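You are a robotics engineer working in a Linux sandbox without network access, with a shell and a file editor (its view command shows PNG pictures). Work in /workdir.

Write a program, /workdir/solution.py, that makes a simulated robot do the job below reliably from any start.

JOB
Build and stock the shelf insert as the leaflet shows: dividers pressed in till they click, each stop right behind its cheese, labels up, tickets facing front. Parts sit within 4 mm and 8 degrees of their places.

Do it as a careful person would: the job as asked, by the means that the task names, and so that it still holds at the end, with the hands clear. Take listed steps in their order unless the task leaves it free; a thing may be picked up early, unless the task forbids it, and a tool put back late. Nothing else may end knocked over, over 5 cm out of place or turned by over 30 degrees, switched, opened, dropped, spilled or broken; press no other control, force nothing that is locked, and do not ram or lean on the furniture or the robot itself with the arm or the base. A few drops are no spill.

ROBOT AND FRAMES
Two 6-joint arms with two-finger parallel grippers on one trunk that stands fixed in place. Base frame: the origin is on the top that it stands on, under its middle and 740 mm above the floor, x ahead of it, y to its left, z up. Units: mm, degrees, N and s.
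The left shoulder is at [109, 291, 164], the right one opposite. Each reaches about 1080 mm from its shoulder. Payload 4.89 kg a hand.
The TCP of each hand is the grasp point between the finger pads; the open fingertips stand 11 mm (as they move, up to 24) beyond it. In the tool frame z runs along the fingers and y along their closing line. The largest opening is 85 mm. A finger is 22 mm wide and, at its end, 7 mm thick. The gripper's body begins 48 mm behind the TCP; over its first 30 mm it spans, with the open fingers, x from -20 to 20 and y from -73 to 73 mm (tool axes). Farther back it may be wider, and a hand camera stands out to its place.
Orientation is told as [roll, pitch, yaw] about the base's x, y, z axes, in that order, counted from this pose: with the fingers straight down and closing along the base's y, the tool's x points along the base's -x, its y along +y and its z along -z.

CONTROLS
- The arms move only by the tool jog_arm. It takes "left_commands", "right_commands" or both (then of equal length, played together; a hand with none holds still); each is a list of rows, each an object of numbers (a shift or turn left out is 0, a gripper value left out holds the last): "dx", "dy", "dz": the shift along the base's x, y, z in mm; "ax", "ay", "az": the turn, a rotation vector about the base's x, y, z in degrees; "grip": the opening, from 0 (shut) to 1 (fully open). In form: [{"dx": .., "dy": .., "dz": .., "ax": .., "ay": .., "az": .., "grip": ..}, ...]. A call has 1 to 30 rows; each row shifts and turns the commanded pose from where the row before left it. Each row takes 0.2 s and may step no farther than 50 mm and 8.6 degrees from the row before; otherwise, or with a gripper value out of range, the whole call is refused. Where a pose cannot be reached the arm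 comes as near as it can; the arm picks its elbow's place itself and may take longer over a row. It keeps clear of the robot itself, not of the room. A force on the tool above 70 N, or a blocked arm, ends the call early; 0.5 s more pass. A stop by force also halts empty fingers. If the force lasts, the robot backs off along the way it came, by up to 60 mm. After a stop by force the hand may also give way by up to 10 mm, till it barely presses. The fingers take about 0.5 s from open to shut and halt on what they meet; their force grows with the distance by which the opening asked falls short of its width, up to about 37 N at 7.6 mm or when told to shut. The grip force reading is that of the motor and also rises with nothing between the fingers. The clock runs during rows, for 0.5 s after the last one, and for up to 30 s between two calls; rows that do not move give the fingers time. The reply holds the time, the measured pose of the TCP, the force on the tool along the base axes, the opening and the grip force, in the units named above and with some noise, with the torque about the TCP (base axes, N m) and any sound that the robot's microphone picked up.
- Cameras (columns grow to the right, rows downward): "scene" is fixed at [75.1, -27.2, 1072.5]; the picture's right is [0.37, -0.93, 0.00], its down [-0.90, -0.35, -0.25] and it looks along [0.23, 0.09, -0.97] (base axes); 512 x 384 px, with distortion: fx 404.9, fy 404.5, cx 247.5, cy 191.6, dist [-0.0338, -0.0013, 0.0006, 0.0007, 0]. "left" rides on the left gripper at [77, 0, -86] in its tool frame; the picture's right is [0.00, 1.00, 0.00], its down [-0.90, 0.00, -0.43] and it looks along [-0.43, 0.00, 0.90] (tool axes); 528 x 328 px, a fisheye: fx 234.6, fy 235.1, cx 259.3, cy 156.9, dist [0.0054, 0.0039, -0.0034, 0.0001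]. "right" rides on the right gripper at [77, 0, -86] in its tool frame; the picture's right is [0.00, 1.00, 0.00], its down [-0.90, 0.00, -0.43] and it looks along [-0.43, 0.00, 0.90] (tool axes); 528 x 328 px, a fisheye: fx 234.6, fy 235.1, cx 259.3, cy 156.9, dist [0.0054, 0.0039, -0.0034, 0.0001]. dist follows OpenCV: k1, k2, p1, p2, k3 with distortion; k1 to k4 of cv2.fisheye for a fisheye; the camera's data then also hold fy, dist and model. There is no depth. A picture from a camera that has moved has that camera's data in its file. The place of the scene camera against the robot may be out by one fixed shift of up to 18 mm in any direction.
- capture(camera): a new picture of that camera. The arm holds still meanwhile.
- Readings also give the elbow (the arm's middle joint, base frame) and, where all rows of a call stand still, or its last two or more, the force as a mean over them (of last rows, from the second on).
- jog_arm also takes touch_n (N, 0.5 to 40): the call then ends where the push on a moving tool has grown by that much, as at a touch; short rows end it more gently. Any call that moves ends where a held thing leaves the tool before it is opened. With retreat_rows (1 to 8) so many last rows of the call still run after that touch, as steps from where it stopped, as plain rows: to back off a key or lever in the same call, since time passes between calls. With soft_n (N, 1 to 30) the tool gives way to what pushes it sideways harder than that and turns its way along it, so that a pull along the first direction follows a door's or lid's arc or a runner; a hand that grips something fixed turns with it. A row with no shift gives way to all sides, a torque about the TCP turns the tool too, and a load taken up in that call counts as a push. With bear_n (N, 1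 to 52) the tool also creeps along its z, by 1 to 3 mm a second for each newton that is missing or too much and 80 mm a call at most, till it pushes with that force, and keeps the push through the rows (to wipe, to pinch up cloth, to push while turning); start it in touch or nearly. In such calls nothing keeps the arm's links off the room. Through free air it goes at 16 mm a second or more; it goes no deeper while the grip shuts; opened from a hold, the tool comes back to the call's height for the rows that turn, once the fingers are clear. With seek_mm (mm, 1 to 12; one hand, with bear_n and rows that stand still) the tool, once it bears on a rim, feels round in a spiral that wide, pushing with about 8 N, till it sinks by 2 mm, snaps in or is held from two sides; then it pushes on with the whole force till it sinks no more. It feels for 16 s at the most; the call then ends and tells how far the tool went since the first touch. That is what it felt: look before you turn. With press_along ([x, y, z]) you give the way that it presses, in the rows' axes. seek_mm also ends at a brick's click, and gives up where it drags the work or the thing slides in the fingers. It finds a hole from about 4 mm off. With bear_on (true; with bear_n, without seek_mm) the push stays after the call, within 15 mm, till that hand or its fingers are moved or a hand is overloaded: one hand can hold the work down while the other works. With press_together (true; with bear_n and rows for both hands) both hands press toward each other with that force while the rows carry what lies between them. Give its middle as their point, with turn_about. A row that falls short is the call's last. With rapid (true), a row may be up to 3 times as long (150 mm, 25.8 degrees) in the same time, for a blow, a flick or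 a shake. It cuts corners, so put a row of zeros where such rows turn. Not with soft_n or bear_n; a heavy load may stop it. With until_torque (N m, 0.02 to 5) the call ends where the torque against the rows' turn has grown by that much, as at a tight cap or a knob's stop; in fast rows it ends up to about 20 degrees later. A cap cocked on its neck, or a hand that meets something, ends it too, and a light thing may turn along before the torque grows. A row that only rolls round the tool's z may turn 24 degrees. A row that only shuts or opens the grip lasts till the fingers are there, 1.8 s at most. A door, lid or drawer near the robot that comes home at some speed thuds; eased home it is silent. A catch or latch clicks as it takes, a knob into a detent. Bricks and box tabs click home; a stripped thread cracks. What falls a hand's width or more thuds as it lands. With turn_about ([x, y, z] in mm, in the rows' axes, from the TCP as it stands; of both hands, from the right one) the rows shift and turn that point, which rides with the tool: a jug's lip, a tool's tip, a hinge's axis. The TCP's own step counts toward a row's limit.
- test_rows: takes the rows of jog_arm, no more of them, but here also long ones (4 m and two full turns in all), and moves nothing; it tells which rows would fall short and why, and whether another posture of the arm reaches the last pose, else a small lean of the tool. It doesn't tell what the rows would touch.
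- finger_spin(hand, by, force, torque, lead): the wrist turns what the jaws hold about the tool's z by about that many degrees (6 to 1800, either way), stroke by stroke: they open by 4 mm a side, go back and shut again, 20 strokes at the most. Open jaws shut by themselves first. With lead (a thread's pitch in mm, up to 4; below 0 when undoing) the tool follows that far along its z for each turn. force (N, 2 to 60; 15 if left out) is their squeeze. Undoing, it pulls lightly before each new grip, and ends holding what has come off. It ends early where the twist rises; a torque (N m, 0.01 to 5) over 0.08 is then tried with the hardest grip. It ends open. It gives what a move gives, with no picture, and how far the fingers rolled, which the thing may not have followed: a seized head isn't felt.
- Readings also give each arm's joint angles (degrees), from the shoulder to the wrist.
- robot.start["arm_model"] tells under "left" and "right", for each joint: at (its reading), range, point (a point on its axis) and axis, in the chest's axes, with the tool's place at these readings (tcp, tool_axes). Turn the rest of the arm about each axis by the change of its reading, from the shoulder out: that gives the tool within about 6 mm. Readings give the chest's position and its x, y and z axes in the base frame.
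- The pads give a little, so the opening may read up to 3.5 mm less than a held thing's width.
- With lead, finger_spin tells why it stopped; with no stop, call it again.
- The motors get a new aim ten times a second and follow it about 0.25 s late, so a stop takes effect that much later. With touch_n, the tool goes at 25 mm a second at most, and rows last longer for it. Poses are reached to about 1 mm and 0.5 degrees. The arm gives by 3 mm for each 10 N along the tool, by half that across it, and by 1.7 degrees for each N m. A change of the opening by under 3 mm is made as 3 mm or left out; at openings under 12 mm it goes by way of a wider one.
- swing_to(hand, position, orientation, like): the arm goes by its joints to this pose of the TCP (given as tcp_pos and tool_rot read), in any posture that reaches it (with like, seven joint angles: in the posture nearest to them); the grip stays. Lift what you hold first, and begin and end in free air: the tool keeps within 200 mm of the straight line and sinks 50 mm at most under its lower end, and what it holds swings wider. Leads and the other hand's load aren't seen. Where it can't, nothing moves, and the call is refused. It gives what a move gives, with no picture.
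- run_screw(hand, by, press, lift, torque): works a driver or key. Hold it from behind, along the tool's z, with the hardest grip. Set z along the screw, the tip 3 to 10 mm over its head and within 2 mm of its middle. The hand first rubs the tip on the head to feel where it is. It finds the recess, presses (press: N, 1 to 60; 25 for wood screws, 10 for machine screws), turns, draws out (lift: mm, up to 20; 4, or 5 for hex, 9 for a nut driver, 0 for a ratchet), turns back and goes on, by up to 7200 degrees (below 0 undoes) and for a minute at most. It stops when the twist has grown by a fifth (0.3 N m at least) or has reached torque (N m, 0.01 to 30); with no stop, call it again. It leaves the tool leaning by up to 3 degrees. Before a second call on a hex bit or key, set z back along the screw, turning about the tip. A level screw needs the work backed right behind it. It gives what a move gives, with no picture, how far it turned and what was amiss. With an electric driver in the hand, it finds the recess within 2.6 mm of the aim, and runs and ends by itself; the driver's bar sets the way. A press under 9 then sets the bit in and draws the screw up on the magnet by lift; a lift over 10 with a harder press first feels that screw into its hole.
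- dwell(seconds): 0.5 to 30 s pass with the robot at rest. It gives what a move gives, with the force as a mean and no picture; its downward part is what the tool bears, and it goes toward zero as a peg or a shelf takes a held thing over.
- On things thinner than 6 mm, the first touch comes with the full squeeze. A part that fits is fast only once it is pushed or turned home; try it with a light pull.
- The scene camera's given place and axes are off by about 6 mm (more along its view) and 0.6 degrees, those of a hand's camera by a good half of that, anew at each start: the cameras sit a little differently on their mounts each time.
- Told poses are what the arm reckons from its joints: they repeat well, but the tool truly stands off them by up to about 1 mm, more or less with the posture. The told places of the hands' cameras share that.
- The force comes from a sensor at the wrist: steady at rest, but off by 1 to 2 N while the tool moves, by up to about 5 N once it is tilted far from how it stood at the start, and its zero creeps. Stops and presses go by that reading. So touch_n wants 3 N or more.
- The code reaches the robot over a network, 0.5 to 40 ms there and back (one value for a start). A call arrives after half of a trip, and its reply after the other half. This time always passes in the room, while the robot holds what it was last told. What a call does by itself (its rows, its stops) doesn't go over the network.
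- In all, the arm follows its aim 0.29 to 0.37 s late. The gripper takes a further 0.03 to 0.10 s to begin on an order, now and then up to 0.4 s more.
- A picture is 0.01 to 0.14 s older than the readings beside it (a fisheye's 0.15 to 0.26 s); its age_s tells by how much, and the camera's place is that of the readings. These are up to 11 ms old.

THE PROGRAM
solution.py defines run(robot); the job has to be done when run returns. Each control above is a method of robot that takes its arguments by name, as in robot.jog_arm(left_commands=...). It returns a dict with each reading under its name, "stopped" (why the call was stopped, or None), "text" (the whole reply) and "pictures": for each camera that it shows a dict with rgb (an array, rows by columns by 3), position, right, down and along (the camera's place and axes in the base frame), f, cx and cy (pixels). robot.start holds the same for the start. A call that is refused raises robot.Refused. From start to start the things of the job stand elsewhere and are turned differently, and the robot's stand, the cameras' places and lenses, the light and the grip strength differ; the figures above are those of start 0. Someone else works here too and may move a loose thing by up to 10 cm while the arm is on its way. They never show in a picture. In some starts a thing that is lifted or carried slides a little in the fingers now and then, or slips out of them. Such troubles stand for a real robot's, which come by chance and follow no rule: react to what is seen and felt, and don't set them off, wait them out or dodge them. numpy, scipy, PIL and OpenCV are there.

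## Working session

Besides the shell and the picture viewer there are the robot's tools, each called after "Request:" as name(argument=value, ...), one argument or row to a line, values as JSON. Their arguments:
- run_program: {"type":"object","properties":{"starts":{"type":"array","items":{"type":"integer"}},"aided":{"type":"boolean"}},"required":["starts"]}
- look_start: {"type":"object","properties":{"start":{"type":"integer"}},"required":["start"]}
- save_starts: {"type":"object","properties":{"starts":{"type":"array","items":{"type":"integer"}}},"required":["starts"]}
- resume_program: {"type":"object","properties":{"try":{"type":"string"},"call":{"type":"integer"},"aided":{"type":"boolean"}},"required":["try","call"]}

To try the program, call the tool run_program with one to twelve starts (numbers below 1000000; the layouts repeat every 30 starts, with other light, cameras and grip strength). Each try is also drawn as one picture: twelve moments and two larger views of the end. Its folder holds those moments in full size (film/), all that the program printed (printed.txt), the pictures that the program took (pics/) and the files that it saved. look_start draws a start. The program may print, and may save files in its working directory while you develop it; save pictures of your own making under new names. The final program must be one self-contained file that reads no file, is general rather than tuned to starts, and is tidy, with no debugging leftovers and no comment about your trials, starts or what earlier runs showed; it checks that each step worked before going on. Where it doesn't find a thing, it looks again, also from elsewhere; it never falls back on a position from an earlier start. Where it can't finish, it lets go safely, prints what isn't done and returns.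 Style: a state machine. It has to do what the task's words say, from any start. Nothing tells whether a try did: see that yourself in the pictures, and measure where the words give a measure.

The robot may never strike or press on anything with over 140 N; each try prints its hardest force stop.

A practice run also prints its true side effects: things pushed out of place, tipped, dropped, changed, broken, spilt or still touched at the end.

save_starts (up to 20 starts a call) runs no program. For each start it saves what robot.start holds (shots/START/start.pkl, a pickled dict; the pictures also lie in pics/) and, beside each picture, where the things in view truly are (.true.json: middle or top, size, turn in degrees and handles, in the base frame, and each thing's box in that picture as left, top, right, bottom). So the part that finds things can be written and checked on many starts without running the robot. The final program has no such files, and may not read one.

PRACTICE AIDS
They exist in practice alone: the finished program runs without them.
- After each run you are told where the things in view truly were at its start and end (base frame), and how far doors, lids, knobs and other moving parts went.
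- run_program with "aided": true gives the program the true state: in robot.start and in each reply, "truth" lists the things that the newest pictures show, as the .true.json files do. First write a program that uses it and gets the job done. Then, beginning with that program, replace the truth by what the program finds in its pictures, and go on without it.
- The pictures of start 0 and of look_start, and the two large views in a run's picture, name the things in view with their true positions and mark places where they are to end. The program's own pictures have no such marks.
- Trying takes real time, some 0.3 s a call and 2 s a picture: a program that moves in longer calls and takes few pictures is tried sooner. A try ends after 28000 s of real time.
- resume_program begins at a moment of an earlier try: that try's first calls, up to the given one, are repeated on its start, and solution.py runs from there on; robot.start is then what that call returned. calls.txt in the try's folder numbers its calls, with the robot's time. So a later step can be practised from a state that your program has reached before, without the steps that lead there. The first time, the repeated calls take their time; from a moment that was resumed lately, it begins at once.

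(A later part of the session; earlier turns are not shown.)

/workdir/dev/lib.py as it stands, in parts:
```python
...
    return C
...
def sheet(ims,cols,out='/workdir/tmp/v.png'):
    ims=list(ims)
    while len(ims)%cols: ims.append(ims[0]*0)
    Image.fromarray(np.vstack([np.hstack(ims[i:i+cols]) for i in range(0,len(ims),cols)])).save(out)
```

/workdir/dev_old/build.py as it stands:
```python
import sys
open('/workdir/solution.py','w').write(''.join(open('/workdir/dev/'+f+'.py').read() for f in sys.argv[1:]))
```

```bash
        taker.move(hand, touch_n=6)
        if np.linalg.norm(taker.pose.origin - hand.origin) > 4 or not self.take(taker, grasp):
            taker.move(hand @ pose(z=120))
            taker.park()
            giver.move(giver.aim)
            return State.PUT_ASIDE if self.holding() else self.dropped()
        giver.grip(self.grasp.opening + 4)
        giver.move(giver.aim @ pose(z=50))
        giver.grip(MAX_OPENING)
        views = [giver.look(), taker.look()]
        hands = [b for view in views for b in view.gripper]
        match = fit(part.boxes, part.pose, views, self.scene(part) + hands, (0, 1, 2, 4), spacing=1.5)
        log("passed", P(~part.pose @ match.pose), round(match.share, 2), match.count)
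        if match.share > GOOD_SHARE:
            part.put(part.squared(~taker.pose @ match.pose), taker)
        giver.move(giver.aim @ pose(z=80))
        giver.park()
        self.arm, self.grasp, self.trail = taker, grasp, [hand.origin]
        return State.CARRY

    def free_places(self):
        """Poses for the held part on the bare table, resting the way that its grasp is meant for."""
        part, scene = self.part, self.scene(self.arm)
        spots = np.array([vec(x, y, 30) for x in range(140, 520, 30) for y in range(-600, 420, 30)])
        room = np.minimum(distance(spots, [MAST, *scene]), distance(spots + 150 * UP, self.leaflet.placed()) - 100)
        reach = np.linalg.norm(spots - self.arm.base, axis=1)
        far = np.min([np.linalg.norm(spots - arm.base, axis=1) for arm in (self.left, self.right)], 0)
        merit = np.minimum(room, 130) - np.maximum(0, 340 - far) - 0.1 * np.abs(reach - 450)
        axes = swing(part.pose.axes @ self.grasp.rest, UP) @ part.pose.axes
        for spot, yaw in itertools.product(spots[np.argsort(-merit)[:12]], (0, 45, -45, 90, -90, 135, -135, 180)):
            place = Pose(spot - turn(yaw) @ axes @ part.middle, turn(yaw) @ axes)
            yield place.shifted(-UP * outline(moved(part.boxes, place), 2.0)[:, 2].min())

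    def on_put_aside(self):
        """Lays the part on the bare table, to take it anew from there."""
        part, arm = self.part, self.arm
        self.rise()
        place = next((p for p in self.free_places() if self.clearance(self.hand_for(p.shifted(8 * UP)), self.grasp.opening) > 2
                      and self.can_go(self.hand_for(p), self.hand_for(p) @ pose(z=HOVER))), None)
        if place is None:
            raise Stuck(f"there is no room to put the {part.name} down")
        log("aside", P(place), P(self.hand_for(place)))
        self.go(self.hand_for(place.shifted(25 * UP)))
        if not self.holding():
            return self.dropped()
        self.feel(place, 25, -6)
        arm.grip(self.grasp.opening)
        spot = part.pose.at(*part.middle)
        arm.move(arm.aim @ pose(z=HOVER))
        return self.lose(spot)


def run(robot):
    Job(robot).run()
E
sed -i '1i import contextlib' dev/vision.py
cat > dev/build.py <<'E'
import sys,re
# build.py [debug] [drop=P] : dev build with logs (and forced test drops), or the clean final file
args=sys.argv[1:]
s=''.join(open('/workdir/dev/'+f+'.py').read() for f in ('vision','parts','arm','job'))
if 'debug' in args:
    s+=open('/workdir/dev/debug.py').read()
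    for a in args:
        if '=' in a: s+='\n_OPT[%r]=%s'%tuple(a.split('=',1))
else:
    s=re.sub(r'(?m)^ *log\(.*\n','',s)
open('/workdir/solution.py','w').write(s+('' if s.endswith('\n') else '\n'))
E
cat > dev/debug.py <<'E'


# ---- development only
import pickle as _pk, time as _tm, re as _re
np.set_printoptions(precision=2, suppress=True, linewidth=200)
_LOG = open('log.txt', 'w'); _VIEWS = []; _CASES = []; _OPT = {}; _D = dict(count=None, job=None, rng=None, done=Counter())
def log(*a): print(*a, file=_LOG, flush=True)
def P(p): return 'None' if p is None else '[%.1f %.1f %.1f|%.1f %.1f %.1f]' % (*p.origin, *Rotation.from_matrix(p.axes).as_euler('ZYX', degrees=True))
_jog = Arm.jog
def _jog2(self, rows, **o):
    job = _D['job']
    if _D['count'] is not None and job.part.carrier is self and not o and len(rows) <= 30:
        for i, row in enumerate(rows[:-2]):
            _D['count'] -= np.linalg.norm([row.get(k, 0) for k in ('dx', 'dy', 'dz')])
            if _D['count'] < 0:
                w = job.grasp.width; rows = [dict(r) for r in rows[:i + 3]] + [dict(STILL), dict(STILL), dict(STILL)]
                if _D['rng'].random() < _OPT.get('tumble', 0) and self.aim.origin[2] > 90:
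                    t = _D['rng'].normal(size=3); t = t / np.linalg.norm(t) * 7.5
                    rows = rows[:i + 1] + [dict(zip(('ax', 'ay', 'az'), t.tolist()), dz=4.0) for _ in range(5)] + [dict(STILL) for _ in range(3)] + [dict(zip(('ax', 'ay', 'az'), (-t).tolist()), dz=4.0) for _ in range(5)] + [dict(STILL)] * 2
                    i += 5
                rows = rows[:30]; rows[i]['grip'] = min(1, (w + 25) / 85); rows[-2] = dict(rows[-2], grip=max(0, w - 8) / 85)
                _D['count'] = None; log('FORCED DROP', job.part.name)
                _jog(self, rows); _jog(self, [STILL] * 3); return 'dropped'
    r = _jog(self, rows, **o); t = self.reply['text']
    extra = [l for l in t.split('\n') if not l.startswith(('left_', 'right_', 't:', 'chest', 'left joints', 'right joints', 'truth')) and l.strip()]
    log('   jog', self.side[0], len(rows), o or '', P(self.pose), 'w', self.opening, self.reading('grasp_force'), 'F', self.reading('wrist_force'), 't', self.reply['t'], ' / '.join(extra)[:330])
    if 'left the tool' in t: log('REAL SLIP', job.part.name)
    return r
Arm.jog = _jog2
_look = Arm.look
def _look2(self):
    v = _look(self); log('   look', len(_VIEWS), self.side[0]); v.index = len(_VIEWS)
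    p = dict(v.picture); p['rgb'] = cv2.imencode('.png', np.ascontiguousarray(p['rgb']))[1] if _OPT.get('png') else cv2.imencode('.jpg', np.ascontiguousarray(p['rgb']), [1, 98, cv2.IMWRITE_JPEG_SAMPLING_FACTOR, cv2.IMWRITE_JPEG_SAMPLING_FACTOR_444])[1]
    _VIEWS.append(dict(pic=p, hand=self.side, pose=tuple(self.pose), opening=self.opening, cam=self.camera)); return v
Arm.look = _look2
def _flat(scene): return [(tuple(b.pose), b.half, b.colour) for b in scene]
_locate = locate
def locate(part, views, scene, area):
    m, b = _locate(part, views, scene, area)
    _CASES.append(dict(kind='close', name=part.name, views=[v.index for v in views], scene=_flat(scene), area=area, pose=tuple(m.pose), share=m.share, borne=b)); log('case', len(_CASES) - 1, [v.index for v in views])
    return m, b
_tg = tumbled_guesses
def tumbled_guesses(part, evidence, area, **k):
    g = _tg(part, evidence, area, **k)
    if area[1][0] - area[0][0] > 130:
        _CASES.append(dict(kind='wide', name=part.name, views=[e.view.index for e in evidence], scene=_flat(_D['job'].scene()), area=area, pose=tuple(g[0])))
    return g
_take = Job.take
def _take2(self, arm, grasp):
    ok = _take(self, arm, grasp); log('take', ok, arm.opening)
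    p = _OPT.get('drop', {}).get(type(self.part).__name__[0], 0)
    _D['count'] = None
    if ok and grasp.steps == 0 and not _D['done'][self.part]:
        _D['done'][self.part] += 1
        if _D['rng'].random() < p:
            _D['count'] = _D['rng'].uniform(10, 110 + np.linalg.norm(self.part.pose.origin - (self.deck.pose @ self.part.target).origin))
    return ok
Job.take = _take2
def _wrap(name):
    f = getattr(Job, name)
    def g(self):
        if _D['job'] is None: _D['job'] = self; _D['rng'] = np.random.default_rng([int(self.robot.start['pictures']['scene']['rgb'].sum()), _OPT.get('seed', 0)])
        if name in ('on_insert', 'on_set_down', 'on_locate'): _D['count'] = None
        log('##', name[3:], self.part.name if self.part else '', 'cpu %.0f' % _tm.process_time()); return f(self)
    setattr(Job, name, g)
for _n in [n for n in dir(Job) if n.startswith('on_')]: _wrap(_n)
_run = run
def run(robot):
    try: _run(robot)
    finally:
        for v in _VIEWS: c = v.pop('cam'); v['mount'] = c.mount; v['wood'] = c.wood
        _pk.dump(_VIEWS, open('views.pkl', 'wb')); _pk.dump(_CASES, open('cases.pkl', 'wb'))
E
cat > dev/lib.py <<'E'
import os
os.environ['OMP_NUM_THREADS']='1'; os.environ['OPENBLAS_NUM_THREADS']='1'
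import sys,glob,pickle,json,re,time
from PIL import Image
def log(*a): pass
def P(p): return 'None' if p is None else '[%.1f %.1f %.1f|%.1f %.1f %.1f]' % (*p.origin, *Rotation.from_matrix(p.axes).as_euler('ZYX', degrees=True))
for _f in ('vision','parts','arm','job'): exec(compile(open('/workdir/dev/'+_f+'.py').read(),'/workdir/dev/'+_f+'.py','exec'))
np.set_printoptions(precision=2,suppress=True,linewidth=200)
import warnings; warnings.filterwarnings('ignore')
def rundir(d): return d if d.startswith('/') else sorted(glob.glob('/workdir/runs/'+d+'*'),key=len)[0]
class Views:
    def __init__(s,d): s.S=pickle.load(open(rundir(d)+'/views.pkl','rb')); s.cams={}
    def __len__(s): return len(s.S)
    def __getitem__(me,i):
        s=me.S[i]; c=me.cams.setdefault(s['hand'],Camera()); c.mount=s['mount']; c.wood=s['wood']
        p=dict(s['pic']); p['rgb']=cv2.imdecode(p['rgb'],1); hp=Pose(*s['pose'])
        v=View(p,c,moved(gripper_boxes(s['opening']),hp)); v.hand=hp; v.side=s['hand']; v.opening=s['opening']; v.index=i; return v
def mkpart(n): return Divider() if n=='divider' else Stop() if n=='stop' else Ticket(n.split()[0]) if 'ticket' in n else Cheese(n)
def cases(d):
    C=pickle.load(open(rundir(d)+'/cases.pkl','rb')); V=Views(d)
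    for i,c in enumerate(C):
        c['scene']=[Box(Pose(*p),h,k) for p,h,k in c['scene']]; c['pose']=Pose(*c['pose']); c['V']=V; c['part']=mkpart(c['name']); c['id']=os.path.basename(rundir(d)).replace('_start','/')+':%d'%i
    return C
def crop(v,part,p,size=260,scene=(),text='',span=150):
    """picture round a part, with its outline drawn; the top edge / label in red"""
    m=p.at(*part.middle); c=v.project(m[None])[0]; r=span/2*v.picture['f']/np.linalg.norm(m-v.eye); s=size/(2*r)
    M=np.array([[s,0,size/2-s*c[0]],[0,s,size/2-s*c[1]]]); im=cv2.warpAffine(np.ascontiguousarray(v.picture['rgb']),M,(size,size),flags=cv2.INTER_CUBIC)
    L=outline(part.boxes,2.5); W=p.origin+L@p.axes.T; ok=v.sees(W,moved(part.boxes,p))
    for q,l in zip(v.project(W[ok]),L[ok]):
        u=np.rint(s*(q-c)+size/2).astype(int)
        if 0<=u.min() and u.max()<size-1: im[u[1]:u[1]+2,u[0]:u[0]+1]=(255,0,0) if l[2]>part.size[2]-0.5 else (0,255,0)
    cv2.putText(im,text,(2,11),0,0.38,(255,255,0),1); return im
def sheet(ims,cols,out='/workdir/tmp/v.png'):
    ims=list(ims)
    while len(ims)%cols: ims.append(ims[0]*0)
    Image.fromarray(np.vstack([np.hstack(ims[i:i+cols]) for i in range(0,len(ims),cols)])).save(out)
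E
cat > dev/views.py <<'E'
from lib import *
V=Views(sys.argv[1]); idx=eval(sys.argv[2]); sc=float(sys.argv[3]) if len(sys.argv)>3 else 1; cols=int(sys.argv[4]) if len(sys.argv)>4 else 3
cr=eval(sys.argv[5]) if len(sys.argv)>5 else (0,528,0,328)
ims=[]
for i in idx:
    im=cv2.resize(np.ascontiguousarray(V[i].picture['rgb'][cr[2]:cr[3],cr[0]:cr[1]]),None,fx=sc,fy=sc,interpolation=cv2.INTER_CUBIC); cv2.putText(im,str(i),(5,15),0,0.5,(255,255,0),1); ims.append(im)
sheet(ims,cols)
E
cat > tmp/a.py <<'E'
import sys; sys.path.insert(0,'dev')
from lib import *
for p in (Divider(),Stop(),Ticket('colby'),Cheese('pesto'),Cheese('havarti'),Cheese('colby')):
    for s in range(4):
        t=time.time(); G=list(p.grasps(s)); print(p.name,s,len(G),round(time.time()-t,1),end=' | ')
    print()
    if isinstance(p,Plate): print([ (P(g.hand),g.width) for g in p.grasps(1) if g.hand.axes[1,2]>0.5 and g.cost<6][:8])
V=Views('011_start10'); s=Stop()
deck=Thing('deck',deck_boxes()); 
import re
L=open('runs/011_start10/log.txt').read()
def pp(n):
    x=re.findall(r'spot %s \[(\S+) (\S+) \S+\|(\S+)'%n,L)[-1]; return pose(float(x[0]),float(x[1]),0,float(x[2]))
vs=[V[i] for i in (39,40,41)]
db=deck_boxes()+[b for y in DIVIDER_YS for b in moved(Divider().boxes,pose(11,y,6.5))]+moved(s.boxes,pose(4,-64,6.5,-90))
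d=fit(db,pp('deck'),vs,reaches=(9,6,4,2)).pose
tr=pp('tag rack')
scene=moved(db,d)+moved([box(0,0,150,150,0,16,'rack')],pp('divider rack'))+moved([box(0,0,84,210,0,17,'rack')]+moved(s.boxes,STOP_SEATS[2])+[b for n,q in zip(('havarti','colby','pesto'),TICKET_SEATS) for b in moved(Ticket(n).boxes,q)],tr)+moved(leaflet_boxes(),pp('leaflet'))
for n in CHEESE_LENGTH: scene+=moved(Cheese(n).boxes,pp(n))
t=time.time(); E=[Evidence(v,s,scene) for v in vs]; print(time.time()-t)
m,b=locate(s,vs,scene,(vec(200,-300),vec(650,350))); print(time.time()-t,P(m.pose),m.share,b)
sheet([cv2.resize(np.uint8(np.clip(128+127*e.votes,0,255))[...,None].repeat(3,2),(328,204)) for e in E]+[crop(v,s,m.pose,328)[62:266] for v in vs],3)
E
python3 tmp/a.py
```

```text
divider 0 12 0.0 | divider 1 56 3.0 | divider 2 124 0.0 | divider 3 0 0.0 | 
[('[30.0 11.8 23.0|180.0 0.0 90.0]', np.float64(46.0)), ('[-30.0 11.8 23.0|180.0 0.0 90.0]', np.float64(46.0)), ('[45.0 11.8 23.0|180.0 0.0 90.0]', np.float64(46.0)), ('[-45.0 11.8 23.0|180.0 0.0 90.0]', np.float64(46.0)), ('[30.0 17.3 23.0|180.0 0.0 90.0]', np.float64(46.0)), ('[-30.0 17.3 23.0|180.0 0.0 90.0]', np.float64(46.0)), ('[-30.0 11.8 23.0|0.0 0.0 -90.0]', np.float64(46.0)), ('[30.0 11.8 23.0|0.0 0.0 -90.0]', np.float64(46.0))]
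stop 0 12 0.0 | stop 1 44 2.6 | stop 2 84 0.0 | stop 3 0 0.0 | 
[('[0.0 10.4 34.0|-90.0 -90.0 0.0]', np.float64(50.0)), ('[0.0 10.4 21.0|-90.0 -90.0 0.0]', np.float64(50.0)), ('[0.0 10.4 47.0|-90.0 -90.0 0.0]', np.float64(50.0)), ('[0.0 15.9 34.0|-90.0 -90.0 0.0]', np.float64(50.0)), ('[0.0 15.9 21.0|-90.0 -90.0 0.0]', np.float64(50.0)), ('[0.0 15.9 47.0|-90.0 -90.0 0.0]', np.float64(50.0)), ('[0.0 10.4 34.0|90.0 90.0 0.0]', np.float64(50.0)), ('[0.0 10.4 47.0|90.0 90.0 0.0]', np.float64(50.0))]
colby ticket 0 12 0.0 | colby ticket 1 40 3.0 | colby ticket 2 84 0.0 | colby ticket 3 0 0.0 | 
[('[0.0 11.9 21.0|-90.0 -90.0 0.0]', np.float64(50.0)), ('[0.0 11.9 8.0|-90.0 -90.0 0.0]', np.float64(50.0)), ('[0.0 11.9 34.0|-90.0 -90.0 0.0]', np.float64(50.0)), ('[0.0 17.4 21.0|-90.0 -90.0 0.0]', np.float64(50.0)), ('[0.0 17.4 8.0|-90.0 -90.0 0.0]', np.float64(50.0)), ('[0.0 17.4 34.0|-90.0 -90.0 0.0]', np.float64(50.0)), ('[0.0 11.9 21.0|90.0 90.0 0.0]', np.float64(50.0)), ('[0.0 11.9 34.0|90.0 90.0 0.0]', np.float64(50.0))]
pesto 0 8 0.0 | pesto 1 84 0.0 | pesto 2 288 0.0 | pesto 3 60 0.0 | 
havarti 0 8 0.0 | havarti 1 42 0.0 | havarti 2 156 0.0 | havarti 3 90 0.0 | 
colby 0 8 0.0 | colby 1 84 0.0 | colby 2 288 0.0 | colby 3 60 0.0 | 
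0.6922030448913574
3.1153297424316406 [450.7 -44.1 23.3|-49.1 -88.8 -34.0] 0.7476514670974335 0.32101330283085794
```

View /workdir/tmp/v.png

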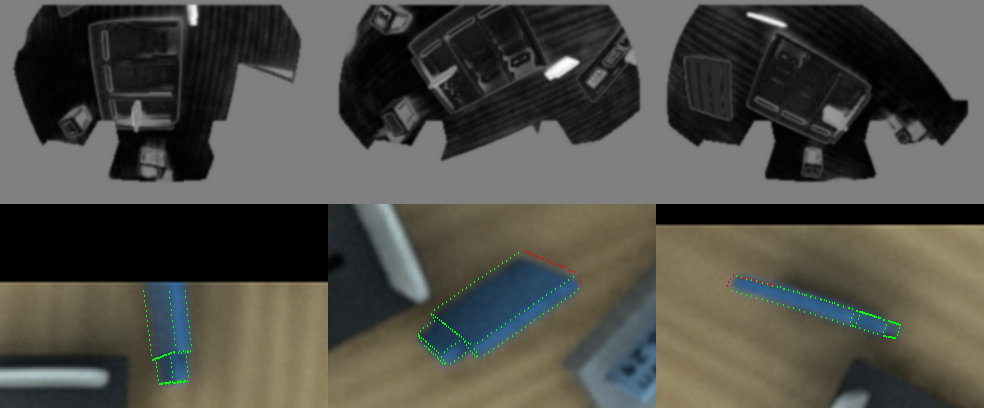

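```bash
cd /workdir
python3 dev/build.py debug "drop={'D':.6,'S':.7,'T':.7,'C':.7}" tumble=0.3; python3 -c "import ast;ast.parse(open('solution.py').read())"; wc -l solution.py
```

```text
1498 solution.py
```

Request:
run_program(
  starts=[2,3,4,7],
)

```text
start 2: the program ran to its end; ended at 117 s after 67 calls; force stops 0; side effects: none; picture: runs/013_start2/film.png
truly, at the start (base frame, mm): lane stop middle [475.0, 230.0, 40.0], turned -86.0 degrees; colby ticket middle [428.0, 158.0, 27.0], turned -86.0 degrees; colby block middle [154.0, -265.0, 30.0], turned -106.0 degrees; lane stop middle [480.0, 162.0, 40.0], turned -86.0 degrees; havarti ticket middle [434.0, 90.0, 27.0], turned -86.0 degrees; havarti block middle [422.0, -420.0, 30.0], turned 45.0 degrees; lane stop middle [485.0, 94.0, 40.0], turned -86.0 degrees; pesto jack ticket middle [423.0, 226.0, 27.0], turned -86.0 degrees; pesto jack block middle [256.0, -552.0, 30.0], turned -110.0 degrees; lane divider middle [180.0, 149.0, 29.0], turned -70.0 degrees; lane divider middle [193.0, 113.0, 29.0], turned -70.0 degrees; lane divider middle [205.0, 77.0, 29.0], turned -70.0 degrees; lane divider middle [218.0, 41.0, 29.0], turned -70.0 degrees; shelf insert leaflet middle [667.0, -176.0, 133.0], turned -87.0 degrees; shelf deck middle [344.0, -140.0, 13.0], turned -90.0 degrees; tag rack middle [454.0, 160.0, 9.0], turned -86.0 degrees
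truly, at the end (base frame, mm): lane stop middle [475.0, 230.0, 40.0], turned -86.0 degrees; colby ticket middle [428.0, 158.0, 27.0], turned -86.0 degrees; colby block middle [154.0, -265.0, 30.0], turned -106.0 degrees; lane stop middle [480.0, 162.0, 40.0], turned -86.0 degrees; havarti ticket middle [434.0, 90.0, 27.0], turned -86.0 degrees; havarti block middle [422.0, -420.0, 30.0], turned 45.0 degrees; lane stop middle [485.0, 94.0, 40.0], turned -86.0 degrees; pesto jack ticket middle [423.0, 226.0, 27.0], turned -86.0 degrees; pesto jack block middle [256.0, -552.0, 30.0], turned -110.0 degrees; lane divider middle [180.0, 149.0, 29.0], turned -70.0 degrees; lane divider middle [193.0, 113.0, 29.0], turned -70.0 degrees; lane divider middle [205.0, 77.0, 29.0], turned -70.0 degrees; lane divider middle [352.0, -272.0, 2.0], turned -88.0 degrees; shelf deck middle [344.0, -140.0, 13.0], turned -90.0 degrees; shelf insert leaflet middle [667.0, -176.0, 133.0], turned -87.0 degrees
Stopped: the divider cannot be taken as it lies
Not done: divider, divider, divider, divider, stop, stop, stop, pesto ticket, havarti ticket, colby ticket, pesto, havarti, colby

start 3: the program ran to its end; ended at 116 s after 67 calls; force stops 0; side effects: none; picture: runs/013_start3/film.png
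truly, at the start (base frame, mm): lane stop middle [452.0, 168.0, 40.0], turned -89.0 degrees; colby ticket middle [401.0, 100.0, 27.0], turned -89.0 degrees; colby block middle [310.0, -494.0, 30.0], turned -151.0 degrees; lane stop middle [453.0, 100.0, 40.0], turned -89.0 degrees; havarti ticket middle [402.0, 32.0, 27.0], turned -89.0 degrees; havarti block middle [507.0, -134.0, 30.0], turned 114.0 degrees; lane stop middle [454.0, 32.0, 40.0], turned -89.0 degrees; pesto jack ticket middle [400.0, 168.0, 27.0], turned -89.0 degrees; pesto jack block middle [497.0, -325.0, 30.0], turned -48.0 degrees; lane divider middle [266.0, 180.0, 29.0], turned -96.0 degrees; lane divider middle [262.0, 142.0, 29.0], turned -96.0 degrees; lane divider middle [258.0, 104.0, 29.0], turned -96.0 degrees; lane divider middle [254.0, 66.0, 29.0], turned -96.0 degrees; shelf insert leaflet middle [673.0, -187.0, 133.0], turned -90.0 degrees; tag rack middle [427.0, 100.0, 9.0], turned -89.0 degrees; shelf deck middle [344.0, -140.0, 13.0], turned -90.0 degrees
truly, at the end (base frame, mm): lane stop middle [452.0, 168.0, 40.0], turned -89.0 degrees; colby ticket middle [401.0, 100.0, 27.0], turned -89.0 degrees; colby block middle [310.0, -494.0, 30.0], turned -151.0 degrees; lane stop middle [453.0, 100.0, 40.0], turned -89.0 degrees; havarti ticket middle [402.0, 32.0, 27.0], turned -89.0 degrees; havarti block middle [507.0, -134.0, 30.0], turned 114.0 degrees; lane stop middle [454.0, 32.0, 40.0], turned -89.0 degrees; pesto jack ticket middle [400.0, 168.0, 27.0], turned -89.0 degrees; pesto jack block middle [497.0, -325.0, 30.0], turned -48.0 degrees; lane divider middle [266.0, 180.0, 29.0], turned -96.0 degrees; lane divider middle [262.0, 142.0, 29.0], turned -96.0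 degrees; lane divider middle [258.0, 106.0, 29.0], turned -96.0 degrees; lane divider middle [258.0, 84.0, 28.0], turned -96.0 degrees; divider rack middle [260.0, 123.0, 8.0], turned -96.0 degrees; tag rack middle [427.0, 100.0, 9.0], turned -89.0 degrees; shelf deck middle [344.0, -140.0, 13.0], turned -90.0 degrees
Stopped: the divider cannot be taken as it lies
Not done: divider, divider, divider, divider, stop, stop, stop, pesto ticket, havarti ticket, colby ticket, pesto, havarti, colby

start 4: the program ran to its end; ended at 121 s after 67 calls; force stops 0; side effects: none; picture: runs/013_start4/film.png
truly, at the start (base frame, mm): lane stop middle [528.0, 150.0, 40.0], turned -120.0 degrees; colby ticket middle [449.0, 117.0, 27.0], turned -120.0 degrees; colby block middle [193.0, -280.0, 30.0], turned 178.0 degrees; lane stop middle [494.0, 91.0, 40.0], turned -120.0 degrees; havarti ticket middle [415.0, 58.0, 27.0], turned -120.0 degrees; havarti block middle [516.0, -98.0, 30.0], turned -78.0 degrees; lane stop middle [460.0, 32.0, 40.0], turned -120.0 degrees; pesto jack ticket middle [483.0, 176.0, 27.0], turned -120.0 degrees; pesto jack block middle [483.0, -312.0, 30.0], turned -33.0 degrees; lane divider middle [257.0, 187.0, 29.0], turned -81.0 degrees; lane divider middle [263.0, 149.0, 29.0], turned -81.0 degrees; lane divider middle [269.0, 112.0, 29.0], turned -81.0 degrees; lane divider middle [275.0, 74.0, 29.0], turned -81.0 degrees; shelf insert leaflet middle [674.0, -210.0, 133.0], turned -90.0 degrees; shelf deck middle [344.0, -140.0, 13.0], turned -90.0 degrees; tag rack middle [471.0, 104.0, 9.0], turned -120.0 degrees
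truly, at the end (base frame, mm): lane stop middle [528.0, 150.0, 40.0], turned -120.0 degrees; colby ticket middle [449.0, 117.0, 27.0], turned -120.0 degrees; colby block middle [193.0, -280.0, 30.0], turned 178.0 degrees; lane stop middle [494.0, 91.0, 40.0], turned -120.0 degrees; havarti ticket middle [415.0, 58.0, 27.0], turned -120.0 degrees; havarti block middle [516.0, -98.0, 30.0], turned -78.0 degrees; lane stop middle [460.0, 32.0, 40.0], turned -120.0 degrees; pesto jack ticket middle [483.0, 176.0, 27.0], turned -120.0 degrees; pesto jack block middle [483.0, -312.0, 30.0], turned -33.0 degrees; lane divider middle [257.0, 188.0, 29.0], turned -81.0 degrees; lane divider middle [263.0, 150.0, 29.0], turned -81.0 degrees; lane divider middle [269.0, 113.0, 29.0], turned -81.0 degrees; lane divider middle [366.0, -272.0, 2.0], turned -87.0 degrees; shelf deck middle [344.0, -140.0, 13.0], turned -90.0 degrees; shelf insert leaflet middle [674.0, -210.0, 133.0], turned -90.0 degrees
Stopped: the divider cannot be taken as it lies
Not done: divider, divider, divider, divider, stop, stop, stop, pesto ticket, havarti ticket, colby ticket, pesto, havarti, colby

start 7: the program ran to its end; ended at 166 s after 91 calls; force stops 0; side effects: none; picture: runs/013_start7/film.png
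truly, at the start (base frame, mm): lane stop middle [547.0, 209.0, 40.0], turned -92.0 degrees; colby ticket middle [493.0, 143.0, 27.0], turned -92.0 degrees; colby block middle [292.0, -392.0, 30.0], turned 61.0 degrees; lane stop middle [545.0, 141.0, 40.0], turned -92.0 degrees; havarti ticket middle [491.0, 75.0, 27.0], turned -92.0 degrees; havarti block middle [411.0, -301.0, 30.0], turned 14.0 degrees; lane stop middle [543.0, 73.0, 40.0], turned -92.0 degrees; pesto jack ticket middle [495.0, 211.0, 27.0], turned -92.0 degrees; pesto jack block middle [419.0, -417.0, 30.0], turned -133.0 degrees; lane divider middle [284.0, 177.0, 29.0], turned -110.0 degrees; lane divider middle [271.0, 141.0, 29.0], turned -110.0 degrees; lane divider middle [257.0, 105.0, 29.0], turned -110.0 degrees; lane divider middle [244.0, 70.0, 29.0], turned -110.0 degrees; shelf insert leaflet middle [656.0, -274.0, 133.0], turned -98.0 degrees; shelf deck middle [344.0, -140.0, 13.0], turned -90.0 degrees; tag rack middle [519.0, 142.0, 9.0], turned -92.0 degrees
truly, at the end (base frame, mm): lane stop middle [547.0, 209.0, 40.0], turned -92.0 degrees; colby ticket middle [493.0, 143.0, 27.0], turned -92.0 degrees; colby block middle [292.0, -392.0, 30.0], turned 61.0 degrees; lane stop middle [545.0, 141.0, 40.0], turned -92.0 degrees; havarti ticket middle [491.0, 75.0, 27.0], turned -92.0 degrees; havarti block middle [411.0, -301.0, 30.0], turned 14.0 degrees; lane stop middle [543.0, 73.0, 40.0], turned -92.0 degrees; pesto jack ticket middle [495.0, 211.0, 27.0], turned -92.0 degrees; pesto jack block middle [419.0, -417.0, 30.0], turned -133.0 degrees; lane divider middle [284.0, 177.0, 29.0], turned -110.0 degrees; lane divider middle [271.0, 141.0, 29.0], turned -110.0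 degrees; lane divider middle [257.0, 105.0, 29.0], turned -110.0 degrees; lane divider middle [244.0, 70.0, 29.0], turned -110.0 degrees; divider rack middle [264.0, 123.0, 8.0], turned -110.0 degrees; tag rack middle [519.0, 142.0, 9.0], turned -92.0 degrees; shelf deck middle [344.0, -140.0, 13.0], turned -90.0 degrees
Stopped: the divider was not found
Not done: divider, divider, divider, divider, stop, stop, stop, pesto ticket, havarti ticket, colby ticket, pesto, havarti, colby
```

```bash
cd /workdir; cat > dev/lg.sh <<'E'
#!/bin/bash
# compact log: lg.sh RUN [width] [from-pattern]
grep -v '^   ' /workdir/runs/$1*/log.txt | grep -v '^refit\|^take True' | cut -c1-130 | awk '/^## /{printf "\n%s",$0;next}{printf " ; %s",$0}' | sed 's/cpu [0-9]*//; s/ 0.0 0.0\]/]/g; s/ 0.0|/|/g' | grep -v '^## \(choose\|clear\|survey\|read\)' | cut -c4-${2:-260}; echo
E
cat > dev/show.py <<'E'
from lib import *
# show.py RUN:case ... : overlays of locate cases ; RUN alone = all its close cases
ims=[]; size=int(os.environ.get('SZ',190))
for a in sys.argv[1:]:
    r,_,k=a.partition(':'); C=cases(r)
    for c in ([C[int(i)] for i in k.split(',')] if k else [c for c in C if c['kind']=='close']):
        row=[crop(c['V'][i],c['part'],c['pose'],size,text='%s %.2f %.2f'%(c['id'],c.get('share',0),c.get('borne',0)) if j==0 else '',span=c['part'].size.max()+45) for j,i in enumerate(c['views'][:4])]
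        ims+=row+[row[0]*0]*(4-len(row))
sheet(ims,8)
E
for s in 2 3 4 7; do bash dev/lg.sh 013_start$s 400; done; cd dev; python3 show.py 013_start2 013_start3 013_start4 013_start7
```

```text
approach divider  ; plan divider right [218.5 41.4 51.9|19.9] steps 0 cost 0.0 width 4.7 [0.0 0.0 45.9|0.0]
grasp divider 
carry divider  ; FORCED DROP divider
locate divider  ; guess divider [352.3 -251.9 2.8|0.3 -0.4 90.5] ; case 1 [13, 14, 15, 16] ; located divider [352.0 -249.6 4.9|-0.0 -0.4 92.5] 0.92 506 borne 0.8 marks 0.624
approach divider 
stow divider 


approach divider  ; plan divider right [254.4 64.9 51.9|-5.8] steps 0 cost 0.0 width 4.7 [0.0 0.0 45.9|0.0]
grasp divider 
carry divider  ; FORCED DROP divider
locate divider  ; guess divider [257.3 59.4 18.7|175.7 -0.1 70.9] ; case 1 [13, 14, 15, 16] ; located divider [255.5 63.1 17.4|-5.9 -0.4 -57.6] 0.96 351 borne 0.44 marks 0.453
approach divider 
stow divider 


approach divider  ; plan divider right [274.3 75.1 51.9|8.9] steps 0 cost 0.0 width 4.7 [0.0 0.0 45.9|0.0]
grasp divider 
carry divider  ; FORCED DROP divider
locate divider  ; guess divider [361.0 -248.5 7.4|1.7 -4.4 91.4] ; case 1 [13, 14, 15, 16] ; located divider [365.1 -248.5 4.2|-0.1 -0.2 92.0] 0.95 504 borne 0.83 marks 0.702
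approach divider 
stow divider 


approach divider  ; plan divider right [242.9 70.0 51.9|-20.4] steps 0 cost 0.0 width 4.7 [0.0 0.0 45.9|0.0]
grasp divider  ; FORCED DROP divider
locate divider  ; guess divider [271.1 102.4 3.3|-21.9 0.7 73.8] ; case 1 [13, 14, 15, 16] ; located divider [243.1 69.3 7.2|-20.4 0.1 -0.8] 0.82 376 borne 0.18 marks 0.789 ; guess divider [24.3 -31.0 12.0|65.5 13.6 -60.9] ; case 3 [9, 10, 11, 12, 13, 14, 15, 16, 17, 18, 19, 20] ; located divider [-15.8 -5.1 4.4|23.1 2.0 71.7] 0.17 1244 borne 0.06 marks 0.261 ; guess divider [-2.5 -47.4 7.9|-15
stow divider 
```

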